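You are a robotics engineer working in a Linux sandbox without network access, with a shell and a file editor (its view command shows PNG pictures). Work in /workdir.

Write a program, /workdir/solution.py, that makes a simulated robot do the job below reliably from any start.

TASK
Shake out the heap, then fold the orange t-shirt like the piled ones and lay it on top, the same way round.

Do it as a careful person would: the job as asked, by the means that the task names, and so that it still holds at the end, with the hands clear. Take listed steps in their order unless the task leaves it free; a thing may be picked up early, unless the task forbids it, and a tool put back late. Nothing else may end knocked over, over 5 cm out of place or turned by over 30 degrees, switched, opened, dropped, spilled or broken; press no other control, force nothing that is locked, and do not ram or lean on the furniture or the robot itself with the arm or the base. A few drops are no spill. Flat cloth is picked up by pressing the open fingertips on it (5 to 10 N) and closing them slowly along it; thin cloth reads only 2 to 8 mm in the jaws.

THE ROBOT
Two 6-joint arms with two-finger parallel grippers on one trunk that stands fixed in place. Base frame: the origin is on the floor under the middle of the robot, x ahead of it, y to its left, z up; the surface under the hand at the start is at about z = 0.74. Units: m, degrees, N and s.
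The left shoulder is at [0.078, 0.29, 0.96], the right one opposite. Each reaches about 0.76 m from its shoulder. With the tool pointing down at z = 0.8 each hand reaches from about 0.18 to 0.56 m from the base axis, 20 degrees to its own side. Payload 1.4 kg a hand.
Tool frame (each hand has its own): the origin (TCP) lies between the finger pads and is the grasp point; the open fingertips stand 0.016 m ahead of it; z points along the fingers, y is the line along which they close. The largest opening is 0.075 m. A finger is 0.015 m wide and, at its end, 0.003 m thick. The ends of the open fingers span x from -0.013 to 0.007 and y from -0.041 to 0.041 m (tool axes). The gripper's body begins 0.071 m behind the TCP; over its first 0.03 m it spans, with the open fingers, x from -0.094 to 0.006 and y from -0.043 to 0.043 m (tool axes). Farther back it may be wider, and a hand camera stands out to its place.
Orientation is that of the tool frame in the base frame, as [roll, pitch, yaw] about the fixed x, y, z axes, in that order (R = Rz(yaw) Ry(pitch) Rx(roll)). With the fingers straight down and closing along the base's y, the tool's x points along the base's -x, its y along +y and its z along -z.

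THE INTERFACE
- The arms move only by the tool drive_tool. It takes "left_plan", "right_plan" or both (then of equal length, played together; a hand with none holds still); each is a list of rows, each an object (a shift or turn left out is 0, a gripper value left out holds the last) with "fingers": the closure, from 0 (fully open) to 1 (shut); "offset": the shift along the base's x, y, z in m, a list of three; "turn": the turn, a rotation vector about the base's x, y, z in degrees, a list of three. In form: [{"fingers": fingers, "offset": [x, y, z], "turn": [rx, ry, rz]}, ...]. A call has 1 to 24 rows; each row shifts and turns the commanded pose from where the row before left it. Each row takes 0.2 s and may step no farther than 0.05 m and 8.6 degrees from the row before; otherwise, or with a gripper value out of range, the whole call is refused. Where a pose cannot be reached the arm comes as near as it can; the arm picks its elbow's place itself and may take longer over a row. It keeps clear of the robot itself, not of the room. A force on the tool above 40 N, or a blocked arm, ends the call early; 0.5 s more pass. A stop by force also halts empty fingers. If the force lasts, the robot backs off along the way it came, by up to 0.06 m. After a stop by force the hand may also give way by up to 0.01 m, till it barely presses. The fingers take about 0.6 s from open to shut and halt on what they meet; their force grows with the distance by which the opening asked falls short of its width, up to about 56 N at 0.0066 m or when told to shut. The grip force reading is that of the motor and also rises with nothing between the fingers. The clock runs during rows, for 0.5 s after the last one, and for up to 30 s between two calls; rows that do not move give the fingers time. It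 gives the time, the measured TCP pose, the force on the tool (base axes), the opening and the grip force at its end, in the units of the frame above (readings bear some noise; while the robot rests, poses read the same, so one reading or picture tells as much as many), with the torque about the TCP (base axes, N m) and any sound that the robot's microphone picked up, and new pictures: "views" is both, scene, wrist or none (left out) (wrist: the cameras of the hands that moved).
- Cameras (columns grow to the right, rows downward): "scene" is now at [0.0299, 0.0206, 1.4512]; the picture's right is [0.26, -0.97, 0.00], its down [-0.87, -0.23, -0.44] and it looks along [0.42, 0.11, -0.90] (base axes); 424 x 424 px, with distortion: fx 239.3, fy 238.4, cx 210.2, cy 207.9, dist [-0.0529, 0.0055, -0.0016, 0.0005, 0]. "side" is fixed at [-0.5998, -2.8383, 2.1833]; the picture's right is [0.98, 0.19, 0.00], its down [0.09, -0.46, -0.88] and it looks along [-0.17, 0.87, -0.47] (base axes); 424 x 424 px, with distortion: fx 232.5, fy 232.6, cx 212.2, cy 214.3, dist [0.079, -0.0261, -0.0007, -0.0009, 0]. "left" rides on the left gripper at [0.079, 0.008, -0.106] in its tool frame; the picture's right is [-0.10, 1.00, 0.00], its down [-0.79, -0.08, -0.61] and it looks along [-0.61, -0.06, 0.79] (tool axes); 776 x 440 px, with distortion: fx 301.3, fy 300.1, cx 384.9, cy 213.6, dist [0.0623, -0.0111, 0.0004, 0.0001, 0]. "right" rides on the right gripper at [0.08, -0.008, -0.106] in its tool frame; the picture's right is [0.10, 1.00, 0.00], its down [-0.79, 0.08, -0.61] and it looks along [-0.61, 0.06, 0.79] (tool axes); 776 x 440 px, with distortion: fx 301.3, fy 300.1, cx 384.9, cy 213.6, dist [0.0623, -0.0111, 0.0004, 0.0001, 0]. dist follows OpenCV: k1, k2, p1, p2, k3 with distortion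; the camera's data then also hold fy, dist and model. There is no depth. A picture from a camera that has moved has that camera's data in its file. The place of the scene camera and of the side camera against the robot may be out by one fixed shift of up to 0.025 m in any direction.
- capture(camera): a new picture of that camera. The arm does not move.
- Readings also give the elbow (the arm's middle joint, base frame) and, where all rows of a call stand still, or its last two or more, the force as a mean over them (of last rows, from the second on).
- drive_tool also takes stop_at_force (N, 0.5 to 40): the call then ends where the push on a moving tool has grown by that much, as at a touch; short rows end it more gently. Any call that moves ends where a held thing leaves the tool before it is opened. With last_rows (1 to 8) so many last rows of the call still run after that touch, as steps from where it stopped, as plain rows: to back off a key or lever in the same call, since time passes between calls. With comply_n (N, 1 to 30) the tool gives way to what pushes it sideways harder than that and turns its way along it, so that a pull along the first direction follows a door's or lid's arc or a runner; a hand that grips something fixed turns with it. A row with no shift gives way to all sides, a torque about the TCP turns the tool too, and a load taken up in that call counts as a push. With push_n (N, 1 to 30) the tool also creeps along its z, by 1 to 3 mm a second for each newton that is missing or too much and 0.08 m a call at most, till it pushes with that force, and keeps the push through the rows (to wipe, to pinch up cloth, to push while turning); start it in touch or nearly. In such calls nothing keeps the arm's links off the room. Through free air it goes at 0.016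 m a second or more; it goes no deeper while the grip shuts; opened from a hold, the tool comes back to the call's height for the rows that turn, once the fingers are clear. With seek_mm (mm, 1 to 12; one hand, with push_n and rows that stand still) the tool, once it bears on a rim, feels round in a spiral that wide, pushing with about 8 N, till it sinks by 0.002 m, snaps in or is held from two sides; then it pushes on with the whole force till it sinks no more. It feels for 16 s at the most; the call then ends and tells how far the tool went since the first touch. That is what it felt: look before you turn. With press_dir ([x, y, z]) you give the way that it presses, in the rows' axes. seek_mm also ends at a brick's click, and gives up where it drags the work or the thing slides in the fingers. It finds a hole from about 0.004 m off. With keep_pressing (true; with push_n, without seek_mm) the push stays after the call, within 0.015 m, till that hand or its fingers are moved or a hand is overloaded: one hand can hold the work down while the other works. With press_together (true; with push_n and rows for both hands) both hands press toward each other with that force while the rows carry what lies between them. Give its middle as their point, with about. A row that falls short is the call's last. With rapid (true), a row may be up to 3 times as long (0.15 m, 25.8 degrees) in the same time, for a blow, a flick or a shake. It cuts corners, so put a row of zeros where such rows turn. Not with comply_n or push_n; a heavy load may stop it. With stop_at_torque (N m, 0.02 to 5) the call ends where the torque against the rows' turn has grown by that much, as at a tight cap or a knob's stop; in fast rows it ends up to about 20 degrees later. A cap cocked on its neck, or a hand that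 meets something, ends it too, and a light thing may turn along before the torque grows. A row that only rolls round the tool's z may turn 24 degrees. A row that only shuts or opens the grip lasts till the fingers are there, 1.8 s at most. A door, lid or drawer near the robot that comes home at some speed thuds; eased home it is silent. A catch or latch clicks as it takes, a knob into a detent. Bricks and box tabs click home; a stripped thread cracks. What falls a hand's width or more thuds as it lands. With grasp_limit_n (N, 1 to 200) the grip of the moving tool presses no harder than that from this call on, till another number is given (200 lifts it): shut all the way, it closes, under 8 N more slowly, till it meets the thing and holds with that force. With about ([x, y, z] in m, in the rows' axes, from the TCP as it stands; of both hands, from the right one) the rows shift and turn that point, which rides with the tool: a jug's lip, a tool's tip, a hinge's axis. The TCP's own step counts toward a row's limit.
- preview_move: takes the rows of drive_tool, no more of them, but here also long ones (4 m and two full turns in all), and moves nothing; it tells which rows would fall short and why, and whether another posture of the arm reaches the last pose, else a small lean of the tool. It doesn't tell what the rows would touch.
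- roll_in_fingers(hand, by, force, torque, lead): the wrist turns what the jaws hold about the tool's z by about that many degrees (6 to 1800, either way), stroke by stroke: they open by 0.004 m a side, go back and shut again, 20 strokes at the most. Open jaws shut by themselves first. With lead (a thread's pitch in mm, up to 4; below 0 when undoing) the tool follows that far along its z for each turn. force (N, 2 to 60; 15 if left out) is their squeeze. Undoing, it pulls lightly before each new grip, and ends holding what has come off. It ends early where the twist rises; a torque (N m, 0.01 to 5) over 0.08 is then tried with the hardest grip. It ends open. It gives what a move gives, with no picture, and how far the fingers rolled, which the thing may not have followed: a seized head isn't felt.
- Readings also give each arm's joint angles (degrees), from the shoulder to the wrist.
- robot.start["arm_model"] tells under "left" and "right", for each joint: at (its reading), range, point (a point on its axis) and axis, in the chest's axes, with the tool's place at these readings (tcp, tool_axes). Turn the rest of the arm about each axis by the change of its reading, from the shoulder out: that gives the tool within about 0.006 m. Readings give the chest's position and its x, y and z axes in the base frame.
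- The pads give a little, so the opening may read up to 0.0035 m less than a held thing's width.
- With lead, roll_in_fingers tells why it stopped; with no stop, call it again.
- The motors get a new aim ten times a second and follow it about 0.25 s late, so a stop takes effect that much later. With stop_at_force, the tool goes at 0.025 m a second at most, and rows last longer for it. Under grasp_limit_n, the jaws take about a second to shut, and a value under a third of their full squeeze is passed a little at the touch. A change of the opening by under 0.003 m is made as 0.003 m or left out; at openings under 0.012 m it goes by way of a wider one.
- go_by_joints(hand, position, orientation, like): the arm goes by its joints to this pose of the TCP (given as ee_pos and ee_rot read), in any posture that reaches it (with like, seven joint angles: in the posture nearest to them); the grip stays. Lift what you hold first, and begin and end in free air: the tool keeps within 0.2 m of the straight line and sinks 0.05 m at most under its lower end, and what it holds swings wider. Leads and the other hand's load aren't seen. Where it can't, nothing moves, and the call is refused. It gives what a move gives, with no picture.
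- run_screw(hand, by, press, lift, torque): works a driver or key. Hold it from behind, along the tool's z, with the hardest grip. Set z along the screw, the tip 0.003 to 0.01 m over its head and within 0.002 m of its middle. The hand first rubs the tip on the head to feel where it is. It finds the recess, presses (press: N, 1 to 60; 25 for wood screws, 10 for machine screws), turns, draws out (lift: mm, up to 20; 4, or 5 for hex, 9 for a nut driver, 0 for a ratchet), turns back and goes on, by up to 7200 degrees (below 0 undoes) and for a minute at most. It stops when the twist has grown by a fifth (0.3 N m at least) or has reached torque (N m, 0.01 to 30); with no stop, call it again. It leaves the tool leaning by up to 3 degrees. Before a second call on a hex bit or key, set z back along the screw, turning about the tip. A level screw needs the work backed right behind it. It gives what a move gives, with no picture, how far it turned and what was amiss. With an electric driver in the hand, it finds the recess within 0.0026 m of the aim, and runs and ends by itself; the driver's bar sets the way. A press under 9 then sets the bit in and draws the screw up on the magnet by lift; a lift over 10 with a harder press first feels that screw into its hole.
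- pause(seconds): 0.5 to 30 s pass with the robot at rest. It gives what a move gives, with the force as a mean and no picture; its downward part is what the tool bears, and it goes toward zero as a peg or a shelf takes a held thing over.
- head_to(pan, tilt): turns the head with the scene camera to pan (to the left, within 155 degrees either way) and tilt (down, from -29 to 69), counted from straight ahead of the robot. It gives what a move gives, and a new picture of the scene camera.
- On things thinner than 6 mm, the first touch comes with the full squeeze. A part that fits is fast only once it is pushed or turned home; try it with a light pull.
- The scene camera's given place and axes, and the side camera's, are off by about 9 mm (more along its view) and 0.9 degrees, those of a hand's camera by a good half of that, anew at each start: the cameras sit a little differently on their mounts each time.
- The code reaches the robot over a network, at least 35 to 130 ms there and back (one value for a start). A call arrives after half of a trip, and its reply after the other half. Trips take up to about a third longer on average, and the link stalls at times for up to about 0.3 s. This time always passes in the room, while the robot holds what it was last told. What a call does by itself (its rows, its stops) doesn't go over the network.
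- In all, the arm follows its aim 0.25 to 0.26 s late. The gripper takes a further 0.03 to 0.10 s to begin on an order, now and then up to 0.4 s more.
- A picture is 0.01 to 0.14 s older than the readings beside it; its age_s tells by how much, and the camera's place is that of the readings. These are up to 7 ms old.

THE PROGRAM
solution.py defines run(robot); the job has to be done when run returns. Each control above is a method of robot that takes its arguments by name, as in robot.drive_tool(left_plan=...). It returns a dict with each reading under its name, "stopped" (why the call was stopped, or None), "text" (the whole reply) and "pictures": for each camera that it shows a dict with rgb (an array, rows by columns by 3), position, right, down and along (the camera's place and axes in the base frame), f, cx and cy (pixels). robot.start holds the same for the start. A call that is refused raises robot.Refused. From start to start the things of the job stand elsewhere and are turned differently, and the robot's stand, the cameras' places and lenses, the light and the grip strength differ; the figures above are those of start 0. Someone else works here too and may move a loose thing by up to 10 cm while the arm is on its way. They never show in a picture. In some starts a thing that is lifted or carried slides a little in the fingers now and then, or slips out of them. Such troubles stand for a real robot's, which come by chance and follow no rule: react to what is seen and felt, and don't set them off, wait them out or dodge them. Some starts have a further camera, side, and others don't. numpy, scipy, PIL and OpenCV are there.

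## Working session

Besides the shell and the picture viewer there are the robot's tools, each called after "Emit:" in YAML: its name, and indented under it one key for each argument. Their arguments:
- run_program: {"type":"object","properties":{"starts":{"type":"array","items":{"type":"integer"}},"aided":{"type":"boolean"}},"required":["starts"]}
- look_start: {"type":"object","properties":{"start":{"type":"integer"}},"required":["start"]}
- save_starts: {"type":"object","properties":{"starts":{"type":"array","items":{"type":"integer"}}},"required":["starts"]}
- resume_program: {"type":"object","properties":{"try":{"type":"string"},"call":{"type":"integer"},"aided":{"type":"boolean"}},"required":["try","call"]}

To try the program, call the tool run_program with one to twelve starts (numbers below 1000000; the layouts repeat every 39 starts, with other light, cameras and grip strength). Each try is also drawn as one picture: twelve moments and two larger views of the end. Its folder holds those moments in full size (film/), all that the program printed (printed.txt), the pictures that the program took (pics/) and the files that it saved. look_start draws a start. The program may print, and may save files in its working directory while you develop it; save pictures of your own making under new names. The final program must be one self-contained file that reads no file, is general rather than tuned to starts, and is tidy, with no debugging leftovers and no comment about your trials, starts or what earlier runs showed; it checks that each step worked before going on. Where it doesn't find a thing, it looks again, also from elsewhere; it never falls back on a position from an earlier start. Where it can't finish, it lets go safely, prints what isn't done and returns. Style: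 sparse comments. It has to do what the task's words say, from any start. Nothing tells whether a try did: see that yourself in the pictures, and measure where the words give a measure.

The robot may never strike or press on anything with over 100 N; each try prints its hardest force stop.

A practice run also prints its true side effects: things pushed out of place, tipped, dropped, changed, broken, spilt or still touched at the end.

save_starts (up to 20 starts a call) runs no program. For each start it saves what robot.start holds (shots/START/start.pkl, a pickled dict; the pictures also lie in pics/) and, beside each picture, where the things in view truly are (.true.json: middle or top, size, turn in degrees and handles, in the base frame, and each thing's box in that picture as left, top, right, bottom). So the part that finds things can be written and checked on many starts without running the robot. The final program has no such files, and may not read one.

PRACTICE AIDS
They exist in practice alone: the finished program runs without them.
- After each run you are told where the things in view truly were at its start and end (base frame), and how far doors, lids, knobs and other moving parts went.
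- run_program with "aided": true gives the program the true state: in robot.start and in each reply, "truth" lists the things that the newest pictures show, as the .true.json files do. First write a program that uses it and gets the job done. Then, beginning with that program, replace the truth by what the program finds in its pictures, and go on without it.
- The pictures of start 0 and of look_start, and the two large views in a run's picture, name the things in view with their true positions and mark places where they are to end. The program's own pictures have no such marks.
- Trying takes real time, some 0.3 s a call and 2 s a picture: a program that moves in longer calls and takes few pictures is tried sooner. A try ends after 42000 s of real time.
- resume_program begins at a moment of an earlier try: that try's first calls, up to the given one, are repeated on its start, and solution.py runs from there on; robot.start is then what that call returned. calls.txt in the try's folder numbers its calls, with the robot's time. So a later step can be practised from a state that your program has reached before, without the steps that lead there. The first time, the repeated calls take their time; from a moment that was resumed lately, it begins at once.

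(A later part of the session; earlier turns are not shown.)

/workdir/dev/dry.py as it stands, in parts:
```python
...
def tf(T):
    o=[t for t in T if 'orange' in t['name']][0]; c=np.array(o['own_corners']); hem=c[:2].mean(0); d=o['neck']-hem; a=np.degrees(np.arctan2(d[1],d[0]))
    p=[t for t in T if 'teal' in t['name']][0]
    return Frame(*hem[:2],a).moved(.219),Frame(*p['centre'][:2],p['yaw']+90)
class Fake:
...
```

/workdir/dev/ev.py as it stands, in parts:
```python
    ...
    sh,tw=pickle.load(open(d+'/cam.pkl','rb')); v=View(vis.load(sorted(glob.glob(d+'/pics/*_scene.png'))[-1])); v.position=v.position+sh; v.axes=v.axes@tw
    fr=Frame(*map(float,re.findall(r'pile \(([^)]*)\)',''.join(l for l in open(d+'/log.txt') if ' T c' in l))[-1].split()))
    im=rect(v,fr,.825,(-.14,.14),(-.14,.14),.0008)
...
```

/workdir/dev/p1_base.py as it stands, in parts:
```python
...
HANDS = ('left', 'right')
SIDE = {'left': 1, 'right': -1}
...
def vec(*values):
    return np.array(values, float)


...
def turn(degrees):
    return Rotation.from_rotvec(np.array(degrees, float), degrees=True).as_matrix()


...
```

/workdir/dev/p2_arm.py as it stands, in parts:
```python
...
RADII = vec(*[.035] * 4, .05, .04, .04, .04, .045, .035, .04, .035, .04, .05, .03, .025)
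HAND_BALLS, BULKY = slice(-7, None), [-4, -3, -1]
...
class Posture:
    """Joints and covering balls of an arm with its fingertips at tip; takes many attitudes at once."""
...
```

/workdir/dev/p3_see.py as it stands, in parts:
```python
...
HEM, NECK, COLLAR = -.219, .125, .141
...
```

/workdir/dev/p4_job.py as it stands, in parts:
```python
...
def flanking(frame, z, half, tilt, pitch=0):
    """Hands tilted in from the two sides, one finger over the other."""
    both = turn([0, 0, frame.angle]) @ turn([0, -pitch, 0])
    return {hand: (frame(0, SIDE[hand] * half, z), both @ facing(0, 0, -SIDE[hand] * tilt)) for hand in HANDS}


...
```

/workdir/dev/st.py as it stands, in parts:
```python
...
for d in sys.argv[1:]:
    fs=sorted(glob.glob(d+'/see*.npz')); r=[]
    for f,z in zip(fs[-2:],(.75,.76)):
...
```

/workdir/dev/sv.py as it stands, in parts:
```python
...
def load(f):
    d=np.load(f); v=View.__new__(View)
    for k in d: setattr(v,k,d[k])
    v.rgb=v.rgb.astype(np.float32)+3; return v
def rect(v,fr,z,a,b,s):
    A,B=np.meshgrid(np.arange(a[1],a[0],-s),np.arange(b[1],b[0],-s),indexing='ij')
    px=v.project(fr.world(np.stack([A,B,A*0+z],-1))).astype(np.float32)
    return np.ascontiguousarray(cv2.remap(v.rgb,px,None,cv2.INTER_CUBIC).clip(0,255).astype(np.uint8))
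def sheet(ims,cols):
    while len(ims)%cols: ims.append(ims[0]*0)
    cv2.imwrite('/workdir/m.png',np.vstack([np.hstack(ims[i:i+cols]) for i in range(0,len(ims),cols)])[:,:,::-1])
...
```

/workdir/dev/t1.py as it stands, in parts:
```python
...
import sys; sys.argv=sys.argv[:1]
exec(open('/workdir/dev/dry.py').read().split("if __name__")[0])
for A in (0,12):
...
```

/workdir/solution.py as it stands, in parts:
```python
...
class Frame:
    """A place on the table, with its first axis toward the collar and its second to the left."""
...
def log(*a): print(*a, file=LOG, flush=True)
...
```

View /workdir/m1.png

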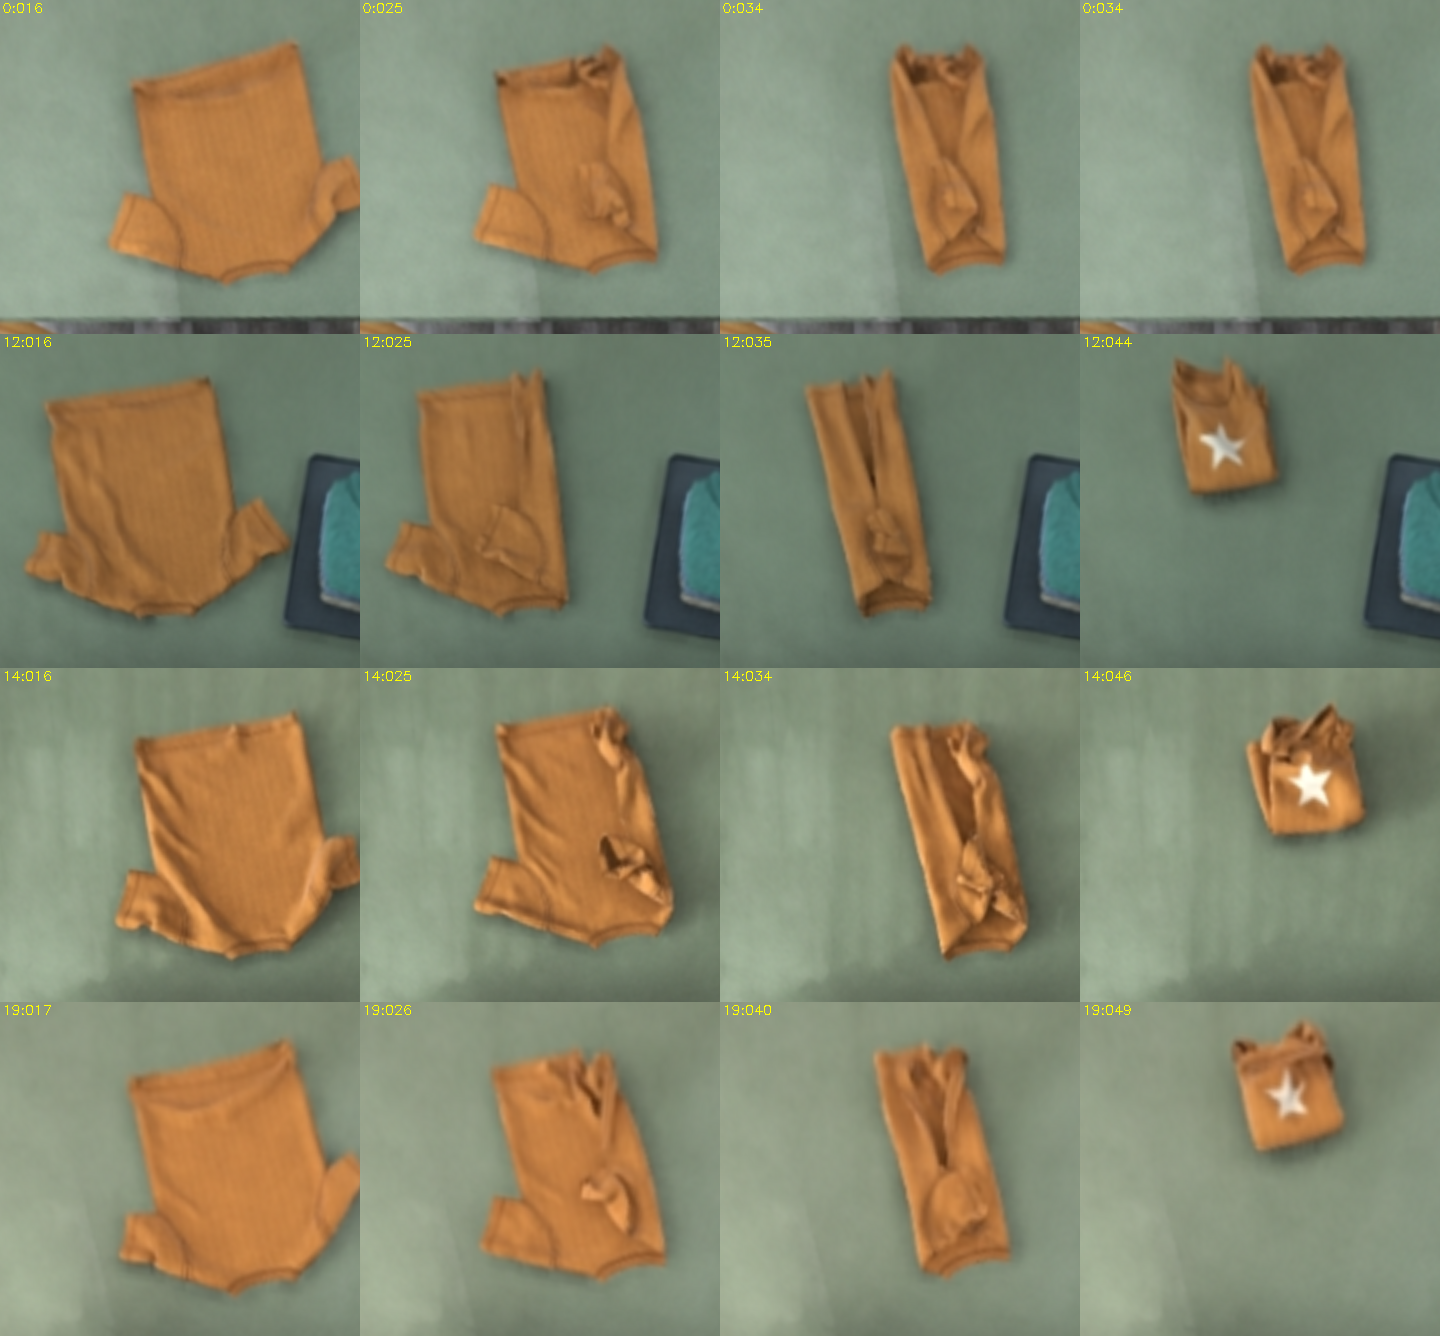

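View /workdir/m.png

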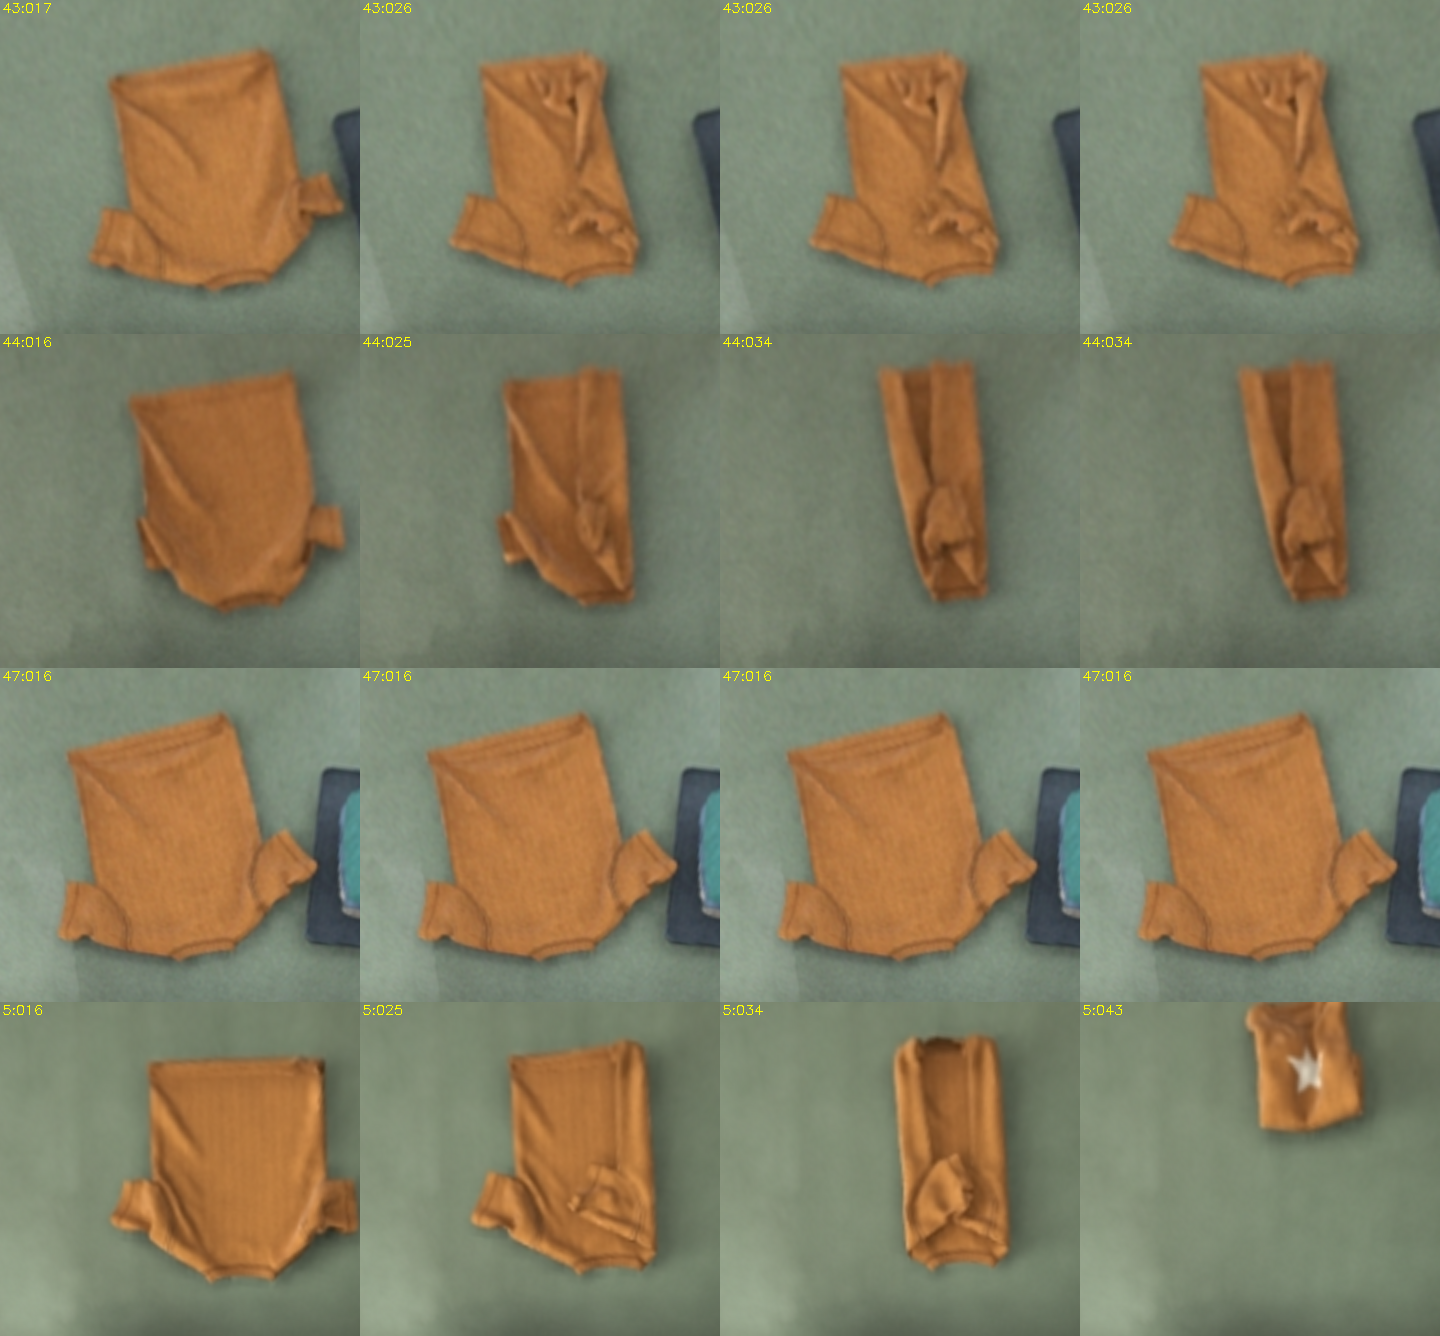

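```bash
cd /workdir && cat > dev/gp.py <<'E'
# gp.py cols dirs : top views with grip (cyan) and release (magenta) points of the step that follows / precedes
import sys,glob,re
sys.path.insert(0,'/workdir/dev'); from sv import *
ims=[]; idx=eval(sys.argv[1]+',')
for d in sys.argv[3:]:
    L=[l for l in open(d+'/log.txt') if re.match(r'\d\d\d ',l)]
    fs=sorted(glob.glob(d+'/see*.npz')); ns=[int(f[-7:-4]) for f in fs]+[999]
    def pts(l): return [np.array(m.split(),float) for m in re.findall(r'\| [lr] \[([^\]]*)\]',l)]
    for i in idx:
        if i>=len(fs): ims.append(ims[0]*0); continue
        s=.0015; im=rect(load(fs[i]),Frame(0,0,0),.746,(.2,.7),(-.14,.38),s)
        nxt=[l for l in L if ns[i]<int(l[:3])<ns[i+1]]; prv=[l for l in L if ns[i-1]<int(l[:3])<ns[i]]
        g=[l for l in nxt if re.search(r'>(pinch|clasp) ',l)]; r=[l for l in prv if '>carry' in l]
        for ls,c in ((g,(0,255,255)),(r,(255,0,255))):
            for p in (pts(ls[-1]) if ls else []): cv2.drawMarker(im,(int((.38-p[1])/s),int((.7-p[0])/s)),c,0,9,1)
        cv2.putText(im,d.split('start')[-1]+':'+fs[i][-7:-4],(2,12),0,.45,(255,255,0),1); ims.append(im)
sheet(ims,int(sys.argv[2]))
E
python3 dev/gp.py 2,3,4 3 runs/023_start0 runs/023_start12 runs/022_start5; diff <(sed -n '/def fold_side/,/def stack/p' runs/022_start5/solution.py) <(sed -n '/def fold_side/,/def stack/p' dev/p4_job.py); grep -E "fold_side" runs/023_start12/log.txt | cut -c1-170;  grep -E "fold_side" runs/022_start5/log.txt | cut -c1-170
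```

```text
1,14c1,9
<     def fold_side(self, back, side, cuff):
<         """Lays one side over the back by its sleeve and its hem."""
<         ends = [(vec(.197, side * P['hem_at']), vec(.197, side * P['hem_to'])),
<                 (cuff, vec(cuff[0], side * (.166 - max(abs(cuff[1]), .175))))]
< 
<         def over(hands, share):
<             rise, roll = np.sin(np.pi * share), turn(back.axes[0] * side * P['roll'] * share)
<             return {hand: (back(*(a + (b - a) * (1 - np.cos(np.pi * share)) / 2),
<                                 FLOOR + .018 * share + .4 * abs(b - a)[1] * rise), roll @ facing(back.angle, lean))
<                     for hand, (a, b), lean in zip(hands, ends, (25, 0))}
< 
<         hands = min((HANDS, HANDS[::-1]), key=lambda order: compromise(over(order, 0), True, self.pile)[1])
<         held = self.take(over(hands, 0), opening=.04)
<         self.carry(shifted(held, UP * .015), *[over(hands, share) for share in (.25, .5, .75, 1)], speed=.1)
---
>     def fold_side(self, back, side, cuff, hem):
>         """Lays one side over the back, the left hand at its hem and the right one at its sleeve."""
>         starts = back(hem - .02, side * .118, FLOOR), back(*cuff, FLOOR)
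>         ends = (back(hem - .02, side * P['hem_to'], FLOOR + .018),
>                 back(cuff[0], side * (P['sleeve'] - max(abs(cuff[1]), .178)), FLOOR + .018))
>         held = self.take({hand: (tip, reaching(hand, tip)) for hand, tip in zip(HANDS, starts)}, opening=.04)
>         roll = turn(back.axes[0] * side * P['roll'])
>         laid = arrange({hand: (tip, roll @ held[hand][1]) for hand, tip in zip(HANDS, ends)})
>         self.carry(shifted(held, UP * .015), *arch(held, laid), speed=.1)
20,26c15,17
<         held = self.take(opposed(grip, FLOOR + .003, half))
<         half += .003
<         radius = (P['shoulder'] + P['over']) / 2
<         self.carry(shifted(held, UP * .02), *[
<             opposed(grip.moved(radius * (1 - np.cos(np.pi * share))),
<                     FLOOR + .025 * share + .8 * radius * np.sin(np.pi * share), half, P['pitch'] * share)
<             for share in (.17, .33, .5, .67, .83, 1)], speed=.12)
---
>         held = self.take(opposed(grip, FLOOR + .003, half, 32), opening=.042)
>         laid = arrange(opposed(back.moved(P['over']), FLOOR + .022, half + .003, 47, P['pitch']))
>         self.carry(shifted(held, UP * .02), *arch(held, laid), speed=.12)
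017 fold_side>take>travel        t=49/238 | l [0.625 0.065 0.847] e[-4  3  5] F[-12   5  -1] g0.0299 | r [ 0.369 -0.038  0.845] e[2 1 3] F[4 2 1] g0.0299
018 fold_side>take>pinch         t=50/239 | l [0.606 0.056 0.784] e[0 2 7] F[-2  0  1] g0.0399 | r [ 0.388 -0.029  0.776] e[-2  0 -1] F[-5 -5  1] g0.0399
019 fold_side>take>pinch>press   t=52/251 | l [0.601 0.057 0.742] e[20 -7 38] F[-1  1  7] g0.0399 | r [ 0.383 -0.034  0.745] e[ 7  7 21] F[-2 -1 10] g0.0398
020 fold_side>take>pinch         t=55/269 | l [0.606 0.058 0.742] e[24 -7 38] F[-6  3  8] g0.0034 | r [ 0.386 -0.028  0.745] e[10 13 20] F[-1  1  8] g0.0046
021 fold_side>carry>carry        t=60/307 | l [0.601 0.12  0.767] e[ 3 -1  7] F[ 1 -1  2] g0.0034 | r [0.37  0.147 0.764] e[2 0 4] F[ -3 -11   2] g0.0043
022 fold_side>let_go             t=60/314 | l [0.6   0.121 0.766] e[2 0 6] F[ 1 -1  1] g0.0304 | r [0.37  0.147 0.765] e[2 1 5] F[-1 -3  1] g0.0303
023 fold_side>let_go             t=62/323 | l [0.6   0.141 0.839] e[ -3  -1 -10] F[ 0  1 -2] g0.0304 | r [0.323 0.146 0.851] e[ 3 -4 -5] F[ 2  7 -2] g0.0303
026 fold_side>take>travel        t=73/330 | l [0.587 0.328 0.86 ] e[-3 -1  4] F[-6 -1  0] g0.0304 | r [0.442 0.232 0.85 ] e[ 0 -3  2] F[-1 -1  0] g0.0303
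027 fold_side>take>travel        t=74/331 | l [0.61  0.287 0.846] e[-2  1  4] F[-9  1 -1] g0.0304 | r [0.336 0.317 0.841] e[ 0 -5 -1] F[-4 -9  0] g0.0303
028 fold_side>take>pinch         t=76/332 | l [0.587 0.289 0.782] e[0 0 5] F[-8  0  0] g0.0404 | r [0.363 0.319 0.783] e[2 1 6] F[ 1  0 -1] g0.0403
029 fold_side>take>pinch>press   t=78/344 | l [0.577 0.289 0.74 ] e[10 -1 25] F[-1  0  7] g0.0404 | r [0.365 0.326 0.754] e[18 36 68] F[-1 -3  9] g0.0403
030 fold_side>take>pinch         t=80/361 | l [0.581 0.282 0.741] e[14 -7 25] F[ 0 -1  8] g0.0022 | r [0.364 0.33  0.753] e[17 40 67] F[ 0 -1  8] g0.0039
031 fold_side>carry>carry        t=86/399 | l [0.595 0.22  0.763] e[-1 -2  3] F[-2 -1  2] g0.0022 | r [0.388 0.146 0.771] e[ 4  6 11] F[1 2 2] g0.0036
032 fold_side>let_go             t=86/407 | l [0.595 0.22  0.763] e[ 0 -1  3] F[-7  3  1] g0.0302 | r [0.387 0.145 0.769] e[4 4 9] F[-1  0  1] g0.0296
033 fold_side>let_go             t=88/421 | l [0.599 0.214 0.846] e[ -4   0 -10] F[ 4 -2 -2] g0.0302 | r [0.354 0.104 0.848] e[ 2 -1 -4] F[ 3  3 -2] g0.0296
017 fold_side>take>travel        t=43/160 | l [ 0.349 -0.139  0.842] e[-2  3  0] F[-2  6  0] g0.0300 | r [ 0.647 -0.093  0.846] e[-2 -3  4] F[-10  -3   0] g0.0295
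018 fold_side>take>pinch         t=45/160 | l [ 0.372 -0.138  0.78 ] e[-3  0  3] F[-3  6  1] g0.0399 | r [ 0.626 -0.095  0.784] e[ 2 -1  7] F[2 1 0] g0.0396
019 fold_side>take>pinch>press   t=47/174 | l [ 0.366 -0.13   0.744] e[ 7 -9 32] F[-3  3 10] g0.0398 | r [ 0.623 -0.095  0.743] e[25  8 40] F[-5 -2  8] g0.0396
020 fold_side>take>pinch         t=50/196 | l [ 0.367 -0.133  0.744] e[  7 -12  32] F[-4  3 10] g0.0024 | r [ 0.623 -0.091  0.742] e[25 12 40] F[-2 -1  7] g0.0020
021 fold_side>carry>carry        t=54/238 | l [0.374 0.03  0.762] e[3 1 2] F[-1 -1  2] g0.0022 | r [ 0.626 -0.017  0.768] e[3 2 8] F[ 5  3 -1] g0.0020
022 fold_side>let_go             t=56/245 | l [0.373 0.029 0.763] e[2 0 3] F[-1  0  2] g0.0302 | r [ 0.625 -0.017  0.768] e[2 2 8] F[0 0 2] g0.0300
023 fold_side>let_go             t=57/253 | l [0.343 0.061 0.853] e[ 3  2 -2] F[ 2 -1 -1] g0.0302 | r [ 0.617 -0.018  0.839] e[ -3  -1 -12] F[ 7  7 -2] g0.0300
026 fold_side>take>travel        t=68/260 | l [0.641 0.144 0.845] e[-3  3  3] F[-7  3  0] g0.0302 | r [0.357 0.193 0.845] e[-1 -2  3] F[-2 -4  0] g0.0300
027 fold_side>take>pinch         t=69/261 | l [0.622 0.148 0.785] e[3 2 8] F[0 0 2] g0.0402 | r [0.381 0.194 0.783] e[-2  3  6] F[1 2 0] g0.0399
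028 fold_side>take>pinch>press   t=71/271 | l [0.614 0.149 0.741] e[22 -4 35] F[-3  1  7] g0.0402 | r [0.374 0.182 0.745] e[ 7 11 40] F[-5 -7 11] g0.0396
029 fold_side>take>pinch         t=74/293 | l [0.618 0.144 0.74 ] e[26 -8 35] F[-4  2  6] g0.0020 | r [0.382 0.187 0.746] e[15 16 40] F[-1  0  8] g0.0018
030 fold_side>carry>carry        t=78/336 | l [0.622 0.07  0.765] e[ 2 -1  5] F[-3  2  2] g0.0020 | r [0.391 0.013 0.764] e[4 1 4] F[-1  0  2] g0.0015
031 fold_side>let_go             t=80/342 | l [0.622 0.07  0.764] e[ 2 -1  4] F[-5  4  1] g0.0300 | r [0.391 0.012 0.765] e[4 1 5] F[0 1 2] g0.0295
032 fold_side>let_go             t=81/353 | l [0.618 0.069 0.844] e[-2  1 -9] F[ 7 -6 -1] g0.0300 | r [ 0.365 -0.024  0.848] e[ 4  1 -3] F[ 3  1 -1] g0.0295
```

View /workdir/m.png

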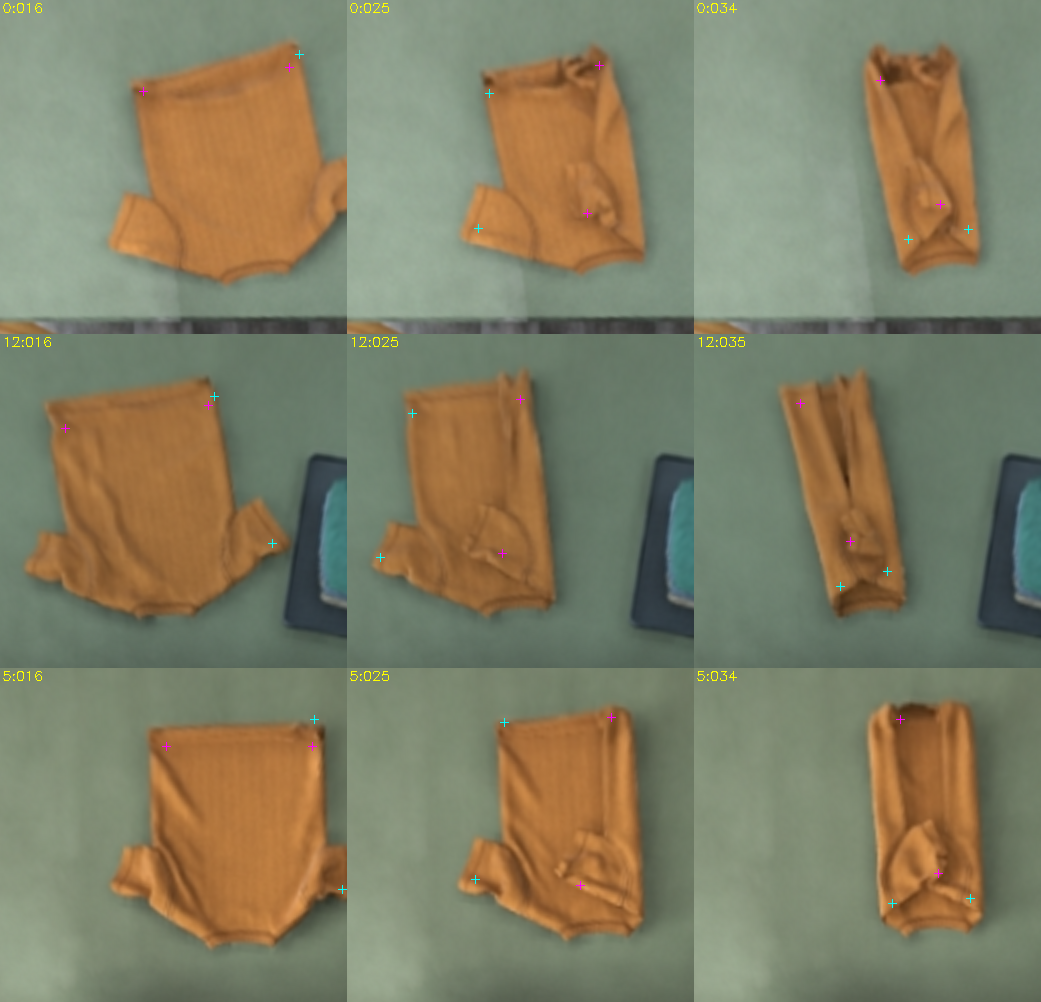

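```bash
cd /workdir && ls runs/023_start44/film runs/023_start44/pics | head -60; cat runs/023_start44/calls.txt | head -20 | cut -c1-150; cat dev/dry.py; cat dev/vis.py | head -30
```

```text
runs/023_start44/film:
00_0s.png
01_11s.png
02_23s.png
03_39s.png
04_45s.png
05_57s.png
06_63s.png
07_74s.png
08_89s.png
09_95s.png
10_108s.png
11_120s.png

runs/023_start44/pics:
000_left.json
000_left.png
000_right.json
000_right.png
000_scene.json
000_scene.png
000_side.json
000_side.png
002_scene.json
002_scene.png
003_left.json
003_left.png
003_right.json
003_right.png
021_scene.json
021_scene.png
034_scene.json
034_scene.png
047_scene.json
047_scene.png
053_left.json
053_left.png
053_right.json
053_right.png
055_left.json
055_left.png
055_right.json
055_right.png
060_left.json
060_left.png
060_right.json
060_right.png
061_left.json
061_left.png
061_right.json
061_right.png
066_left.json
066_left.png
066_right.json
066_right.png
067_left.json
067_left.png
067_right.json
067_right.png
1 3.2 s drive_tool
2 4.4 s head_to
3 8.6 s drive_tool
4 10.7 s drive_tool
5 14.5 s drive_tool
6 15.5 s drive_tool
7 17.3 s drive_tool
8 19.8 s drive_tool
9 23.4 s drive_tool
10 25.8 s drive_tool
11 27.6 s drive_tool
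12 32.6 s drive_tool
13 33.6 s drive_tool
14 35.5 s drive_tool
15 39.5 s drive_tool
16 39.6 s capture
17 44.1 s drive_tool
18 45.1 s drive_tool
19 47.5 s drive_tool
20 50.3 s drive_tool
import sys,os,pickle,json,numpy as np,traceback
from scipy.spatial.transform import Rotation as Rot
exec(''.join(open(f'/workdir/dev/{n}.py').read() for n in('p1_base','p2_arm','p3_see','p4_job')))
def tf(T):
    o=[t for t in T if 'orange' in t['name']][0]; c=np.array(o['own_corners']); hem=c[:2].mean(0); d=o['neck']-hem; a=np.degrees(np.arctan2(d[1],d[0]))
    p=[t for t in T if 'teal' in t['name']][0]
    return Frame(*hem[:2],a).moved(.219),Frame(*p['centre'][:2],p['yaw']+90)
class Fake:
    class Refused(Exception): pass
    def __init__(s,n):
        s.start=pickle.load(open(f'/workdir/shots/{n%39}/start.pkl','rb'))
        s.truth=json.load(open(f'/workdir/shots/{n%39}/pics/000_scene.true.json'))['things']
        s.r=dict(s.start,stopped=None,text=''); s.stats={}; s.pile=None
        s.p={h:np.array(s.r[h+'_ee_pos']) for h in HANDS}
        s.R={h:Rot.from_euler('xyz',s.r[h+'_ee_rot'],degrees=True) for h in s.p}
    def drive_tool(s,left_plan=None,right_plan=None,rapid=False,**k):
        s.r=dict(s.r); st=traceback.extract_stack(); fr=[f for f in st if f.filename=='<string>']
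        tag='%s:%d>%s'%(fr[0].name,fr[0].lineno,fr[1].name if len(fr)>2 else '')
        for i in range(len(left_plan or right_plan)):
            A={}
            for h,pl in(('left',left_plan),('right',right_plan)):
                if pl:
                    row=pl[i]; m=3 if rapid else 1
                    if np.linalg.norm(row['offset'])>.05*m or np.linalg.norm(row['turn'])>8.6*m: print('REFUSED',tag,row)
                    s.p[h]=s.p[h]+row['offset']; s.R[h]=Rot.from_rotvec(row['turn'],degrees=True)*s.R[h]
                    if 'fingers' in row: s.r[h+'_finger_gap']=round(max(.004,.075*(1-row['fingers'])),4)
                R=s.R[h].as_matrix(); tip=s.p[h]+TIP*R[:,2]; A[h]=a=Posture(h,tip,R)
                tr=(np.hypot(np.maximum(a.balls[-7:,0]-.162,0),np.maximum(a.balls[-7:,2]-.855,0))-RADII[-7:]).min()
                s.note(tag,'slack'+h[0],a.slack,-2); s.note(tag,'trunk'+h[0],tr*1e3,0)
                if 'travel' in [f.name for f in fr]: s.note(tag,'z'+h[0],(tip[2]-(.82 if np.linalg.norm(s.pile.local(tip)[:2])<.16 else .75))*1e3,8)
                p=s.p[h].copy(); p[2]=max(p[2],.743-.016*R[2,2])
                s.r[h+'_ee_pos']=p.tolist(); s.r[h+'_ee_rot']=s.R[h].as_euler('xyz',degrees=True).tolist(); s.r[h+'_force']=[0,0,7]
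            s.note(tag,'gap',gaps(A['left'].balls[None],A['right'].balls[None])[0,0]*1e3,25)
        s.r['time']+=.5+.2*len(left_plan or right_plan)
        return s.r
    def note(s,tag,k,v,lim):
        if v<lim: d=s.stats.setdefault(tag,{}); d[k]=min(d.get(k,1e9),round(float(v)))
if __name__=='__main__':
  for n in (map(int,sys.argv[1:]) if sys.argv[1:] else range(20)):
    r=Fake(n); j=Job(r); S,j.pile=tf(r.truth); r.pile=j.pile; a=j.arms
    a.park()
    a.travel(arrange({'left': (S(-.02, 0, .79), facing(S.angle, -10)),'right': (j.pile(0, 0, .83), facing(j.pile.angle, -10))})); a.go(arrange(shifted(a.aim,UP*.07)))
    S=j.shake_out(S).moved(.015); a.park(); j.fold_side(S,-1,vec(-.025,-.17),.215); a.park(); j.fold_side(S,1,vec(-.025,.17),.215); a.park(); S=j.fold_over(S,.08); a.park(); j.stack(S,.083); a.park()
    print(n,'t %.0f'%(r.r['time']),r.stats)
import numpy as np, cv2, json
def load(p):
    c=json.load(open(p[:-4]+'.json')); c={k:(np.array(v) if isinstance(v,list) else v) for k,v in c.items()}
    c['rgb']=cv2.imread(p)[:,:,::-1].copy(); return c
def project(c,P):
    d=np.asarray(P,float)-c['position']; z=d@c['along']; x=d@c['right']/z; y=d@c['down']/z
    k1,k2,p1,p2,k3=c['dist']; r=x*x+y*y; g=1+k1*r+k2*r*r
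    u=c['f']*(x*g+2*p1*x*y+p2*(r+2*x*x))+c['cx']; v=c['fy']*(y*g+p1*(r+2*y*y)+2*p2*x*y)+c['cy']
    bad=(z<=0)|(r>3.2)
    return np.stack([np.where(bad,-9,u),np.where(bad,-9,v)],-1)
def top(c,z=.743,x=(.12,.75),y=(-.6,.45),s=.001):
    X,Y=np.meshgrid(np.arange(x[1],x[0],-s),np.arange(y[1],y[0],-s),indexing='ij')
    uv=project(c,np.stack([X,Y,np.full_like(X,z)],-1)).astype(np.float32)
    return cv2.remap(c['rgb'],uv[...,0],uv[...,1],cv2.INTER_CUBIC)
def grid(im,x,y,s):
    im=im.copy()
    for v in np.arange(np.ceil(x[0]*20)/20,x[1],.05):
        r=int(round((x[1]-v)/s)); im[r:r+1,::4]=255; cv2.putText(im,'%.2f'%v,(2,r-2),0,.35,(255,255,0),1)
    for v in np.arange(np.ceil(y[0]*20)/20,y[1],.05):
        r=int(round((y[1]-v)/s)); im[::4,r:r+1]=255; cv2.putText(im,'%.2f'%v,(r+2,10),0,.35,(255,255,0),1)
    return im
if __name__=='__main__':
    import sys
    x=(.12,.72);y=(-.55,.4);s=.001
    ims=[grid(top(load(f),.745,x,y,s),x,y,s) for f in sys.argv[1:]]
    if len(ims)%2 and len(ims)>1: ims.append(ims[0]*0)
    out=ims[0] if len(ims)==1 else np.vstack([np.hstack(ims[i:i+2]) for i in range(0,len(ims),2)])
    cv2.imwrite('/workdir/m.png',out[:,:,::-1])
```

View /workdir/runs/023_start44/film.png

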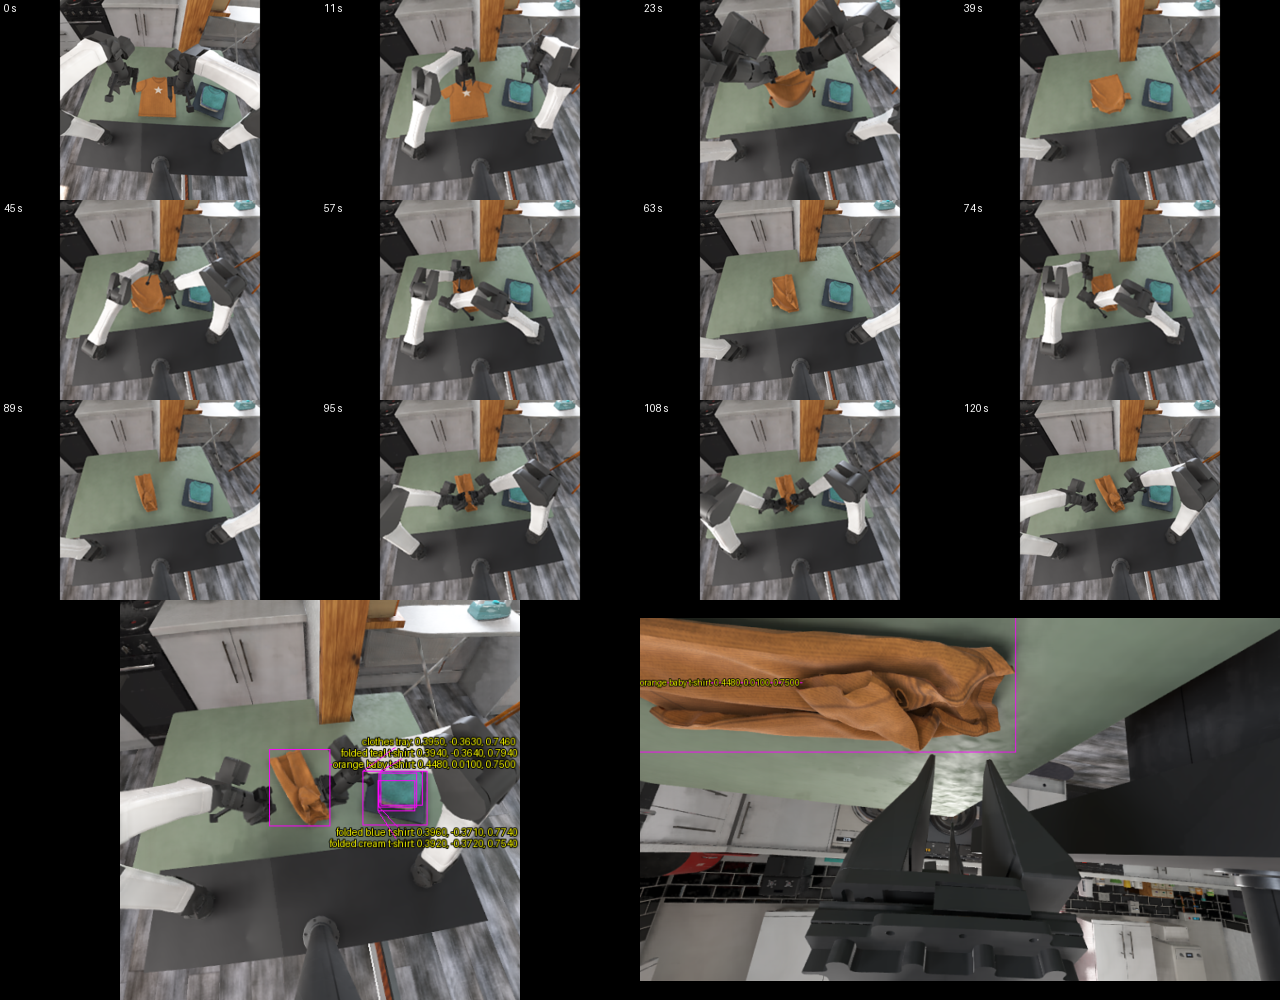

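```bash
cd /workdir && cat > /tmp/r.py <<'E'
import sys; sys.path.insert(0,'/workdir/dev'); sys.argv=['x']
from dry import *
for n in range(20):
    r=Fake(n); S,p=tf(r.truth)
    g=[S(HEM+.015,s*.11)[:2].round(2) for s in (1,-1)]
    print(n,'hem',g,'pile (%.2f %.2f %.0f)'%(p.x,p.y,p.angle),'rim %.3f'%p(.38-p.x,.115)[1],'dL',[round(float(np.linalg.norm(p(a,.065)[:2]-vec(.06,.3))),3) for a in (0,.05)])
def rolled(poses,t): return {h:(p,A@turn([0,0,SIDE[h]*t])) for h,(p,A) in poses.items()}
A=rolled(flanking(Frame(.4,0,0),.8,.06,60),90); print(A['left'][1].round(2))
for y0 in (.08,.135):
  for x in (.3,.4,.5,.54,.58):
    out=[]
    for h in HANDS:
        best=(-1,)
        for tilt in (45,55,65):
          for hd in (-20,-10,0,10,20,30):
            for t in range(170,40,-5):
                p,A=rolled(flanking(Frame(x,y0,5),.767,.06,tilt),t)[h]; A=turn([0,0,SIDE[h]*hd])@A
                a=Posture(h,p,A); ab=(a.balls[BULKY,2]-RADII[BULKY]-.75).min()
                if a.slack>2 and ab>0:
                    th=np.degrees(np.arctan2(A[2,0],-A[0,0]))%360
                    if th>best[0]: best=(round(th),tilt,hd,t)
                    break
        out.append(best)
    print(y0,x,out)
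E
python3 /tmp/r.py
```

```text
0 hem [array([0.3 , 0.16]), array([ 0.34, -0.06])] pile (0.43 -0.40 -6) rim -0.284 dL [0.739, 0.77]
1 hem [array([0.33, 0.14]), array([ 0.34, -0.08])] pile (0.43 -0.39 27) rim -0.315 dL [0.722, 0.725]
2 hem [array([0.33, 0.29]), array([0.35, 0.07])] pile (0.42 -0.26 20) rim -0.168 dL [0.604, 0.618]
3 hem [array([0.26, 0.27]), array([0.23, 0.05])] pile (0.33 -0.29 -3) rim -0.181 dL [0.593, 0.62]
4 hem [array([0.25, 0.18]), array([ 0.33, -0.02])] pile (0.42 -0.26 13) rim -0.153 dL [0.602, 0.622]
5 hem [array([0.25, 0.15]), array([ 0.26, -0.07])] pile (0.39 -0.36 -22) rim -0.252 dL [0.702, 0.742]
6 hem [array([0.29, 0.3 ]), array([0.26, 0.08])] pile (0.34 -0.26 0) rim -0.149 dL [0.574, 0.6]
7 hem [array([0.25, 0.13]), array([ 0.33, -0.08])] pile (0.39 -0.34 16) rim -0.233 dL [0.656, 0.668]
8 hem [array([0.3 , 0.29]), array([0.33, 0.07])] pile (0.40 -0.20 -6) rim -0.084 dL [0.56, 0.596]
9 hem [array([0.22, 0.12]), array([ 0.31, -0.08])] pile (0.39 -0.31 -14) rim -0.193 dL [0.644, 0.681]
10 hem [array([0.22, 0.27]), array([0.26, 0.06])] pile (0.37 -0.25 1) rim -0.134 dL [0.573, 0.601]
11 hem [array([0.35, 0.19]), array([ 0.29, -0.02])] pile (0.49 -0.38 9) rim -0.287 dL [0.749, 0.772]
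12 hem [array([0.31, 0.41]), array([0.23, 0.21])] pile (0.37 -0.18 -10) rim -0.066 dL [0.522, 0.56]
13 hem [array([0.22, 0.27]), array([0.19, 0.06])] pile (0.32 -0.30 27) rim -0.168 dL [0.587, 0.586]
14 hem [array([0.3 , 0.17]), array([ 0.3 , -0.05])] pile (0.37 -0.41 26) rim -0.298 dL [0.706, 0.706]
15 hem [array([0.23, 0.21]), array([ 0.22, -0.01])] pile (0.38 -0.28 -21) rim -0.172 dL [0.624, 0.665]
16 hem [array([0.26, 0.32]), array([0.24, 0.1 ])] pile (0.36 -0.21 -15) rim -0.107 dL [0.551, 0.59]
17 hem [array([0.25, 0.13]), array([ 0.26, -0.09])] pile (0.32 -0.38 18) rim -0.250 dL [0.662, 0.667]
18 hem [array([0.23, 0.27]), array([0.24, 0.05])] pile (0.40 -0.28 9) rim -0.168 dL [0.611, 0.633]
19 hem [array([0.24, 0.21]), array([ 0.27, -0.01])] pile (0.41 -0.33 -12) rim -0.211 dL [0.672, 0.709]
[[-0.    1.    0.  ]
 [ 0.5   0.   -0.87]
 [-0.87 -0.   -0.5 ]]
0.08 0.3 [(318, 45, 30, 65), (223, 55, -20, 125)]
0.08 0.4 [(284, 55, -20, 70), (235, 55, -20, 110)]
0.08 0.5 [(291, 55, -10, 70), (229, 55, -10, 120)]
0.08 0.54 [(291, 55, -10, 70), (229, 55, -10, 120)]
0.08 0.58 [(239, 45, -10, 110), (218, 55, 0, 135)]
0.135 0.3 [(321, 45, 30, 60), (215, 55, -20, 135)]
0.135 0.4 [(291, 55, -10, 70), (227, 55, -20, 120)]
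0.135 0.5 [(291, 55, -10, 70), (221, 55, -10, 130)]
0.135 0.54 [(291, 55, -10, 70), (210, 45, 0, 140)]
0.135 0.58 [(251, 45, -10, 100), (214, 55, 0, 140)]
```

```bash
cd /workdir && sed -i 's/turn(\[0,0,SIDE\[h\]\*t\])/turn([0,0,-SIDE[h]*t])/; s/for n in range(20):/for n in []:/' /tmp/r.py && python3 /tmp/r.py
```

```text
[[-0.   -1.    0.  ]
 [-0.5   0.   -0.87]
 [ 0.87 -0.   -0.5 ]]
0.08 0.3 [(135, 55, -20, 135), (173, 45, 30, 170)]
0.08 0.4 [(135, 55, -20, 135), (93, 45, -20, 110)]
0.08 0.5 [(135, 55, -20, 135), (89, 45, -10, 100)]
0.08 0.54 [(135, 55, -20, 135), (85, 45, 0, 90)]
0.08 0.58 [(120, 45, -10, 115), (81, 45, 10, 80)]
0.135 0.3 [(165, 65, -20, 165), (173, 45, 30, 170)]
0.135 0.4 [(146, 55, -20, 145), (170, 65, 30, 170)]
0.135 0.5 [(146, 55, -20, 145), (82, 45, -10, 95)]
0.135 0.54 [(138, 45, -20, 135), (67, 45, 10, 70)]
0.135 0.58 [(132, 45, -10, 125), (62, 45, 20, 60)]
```

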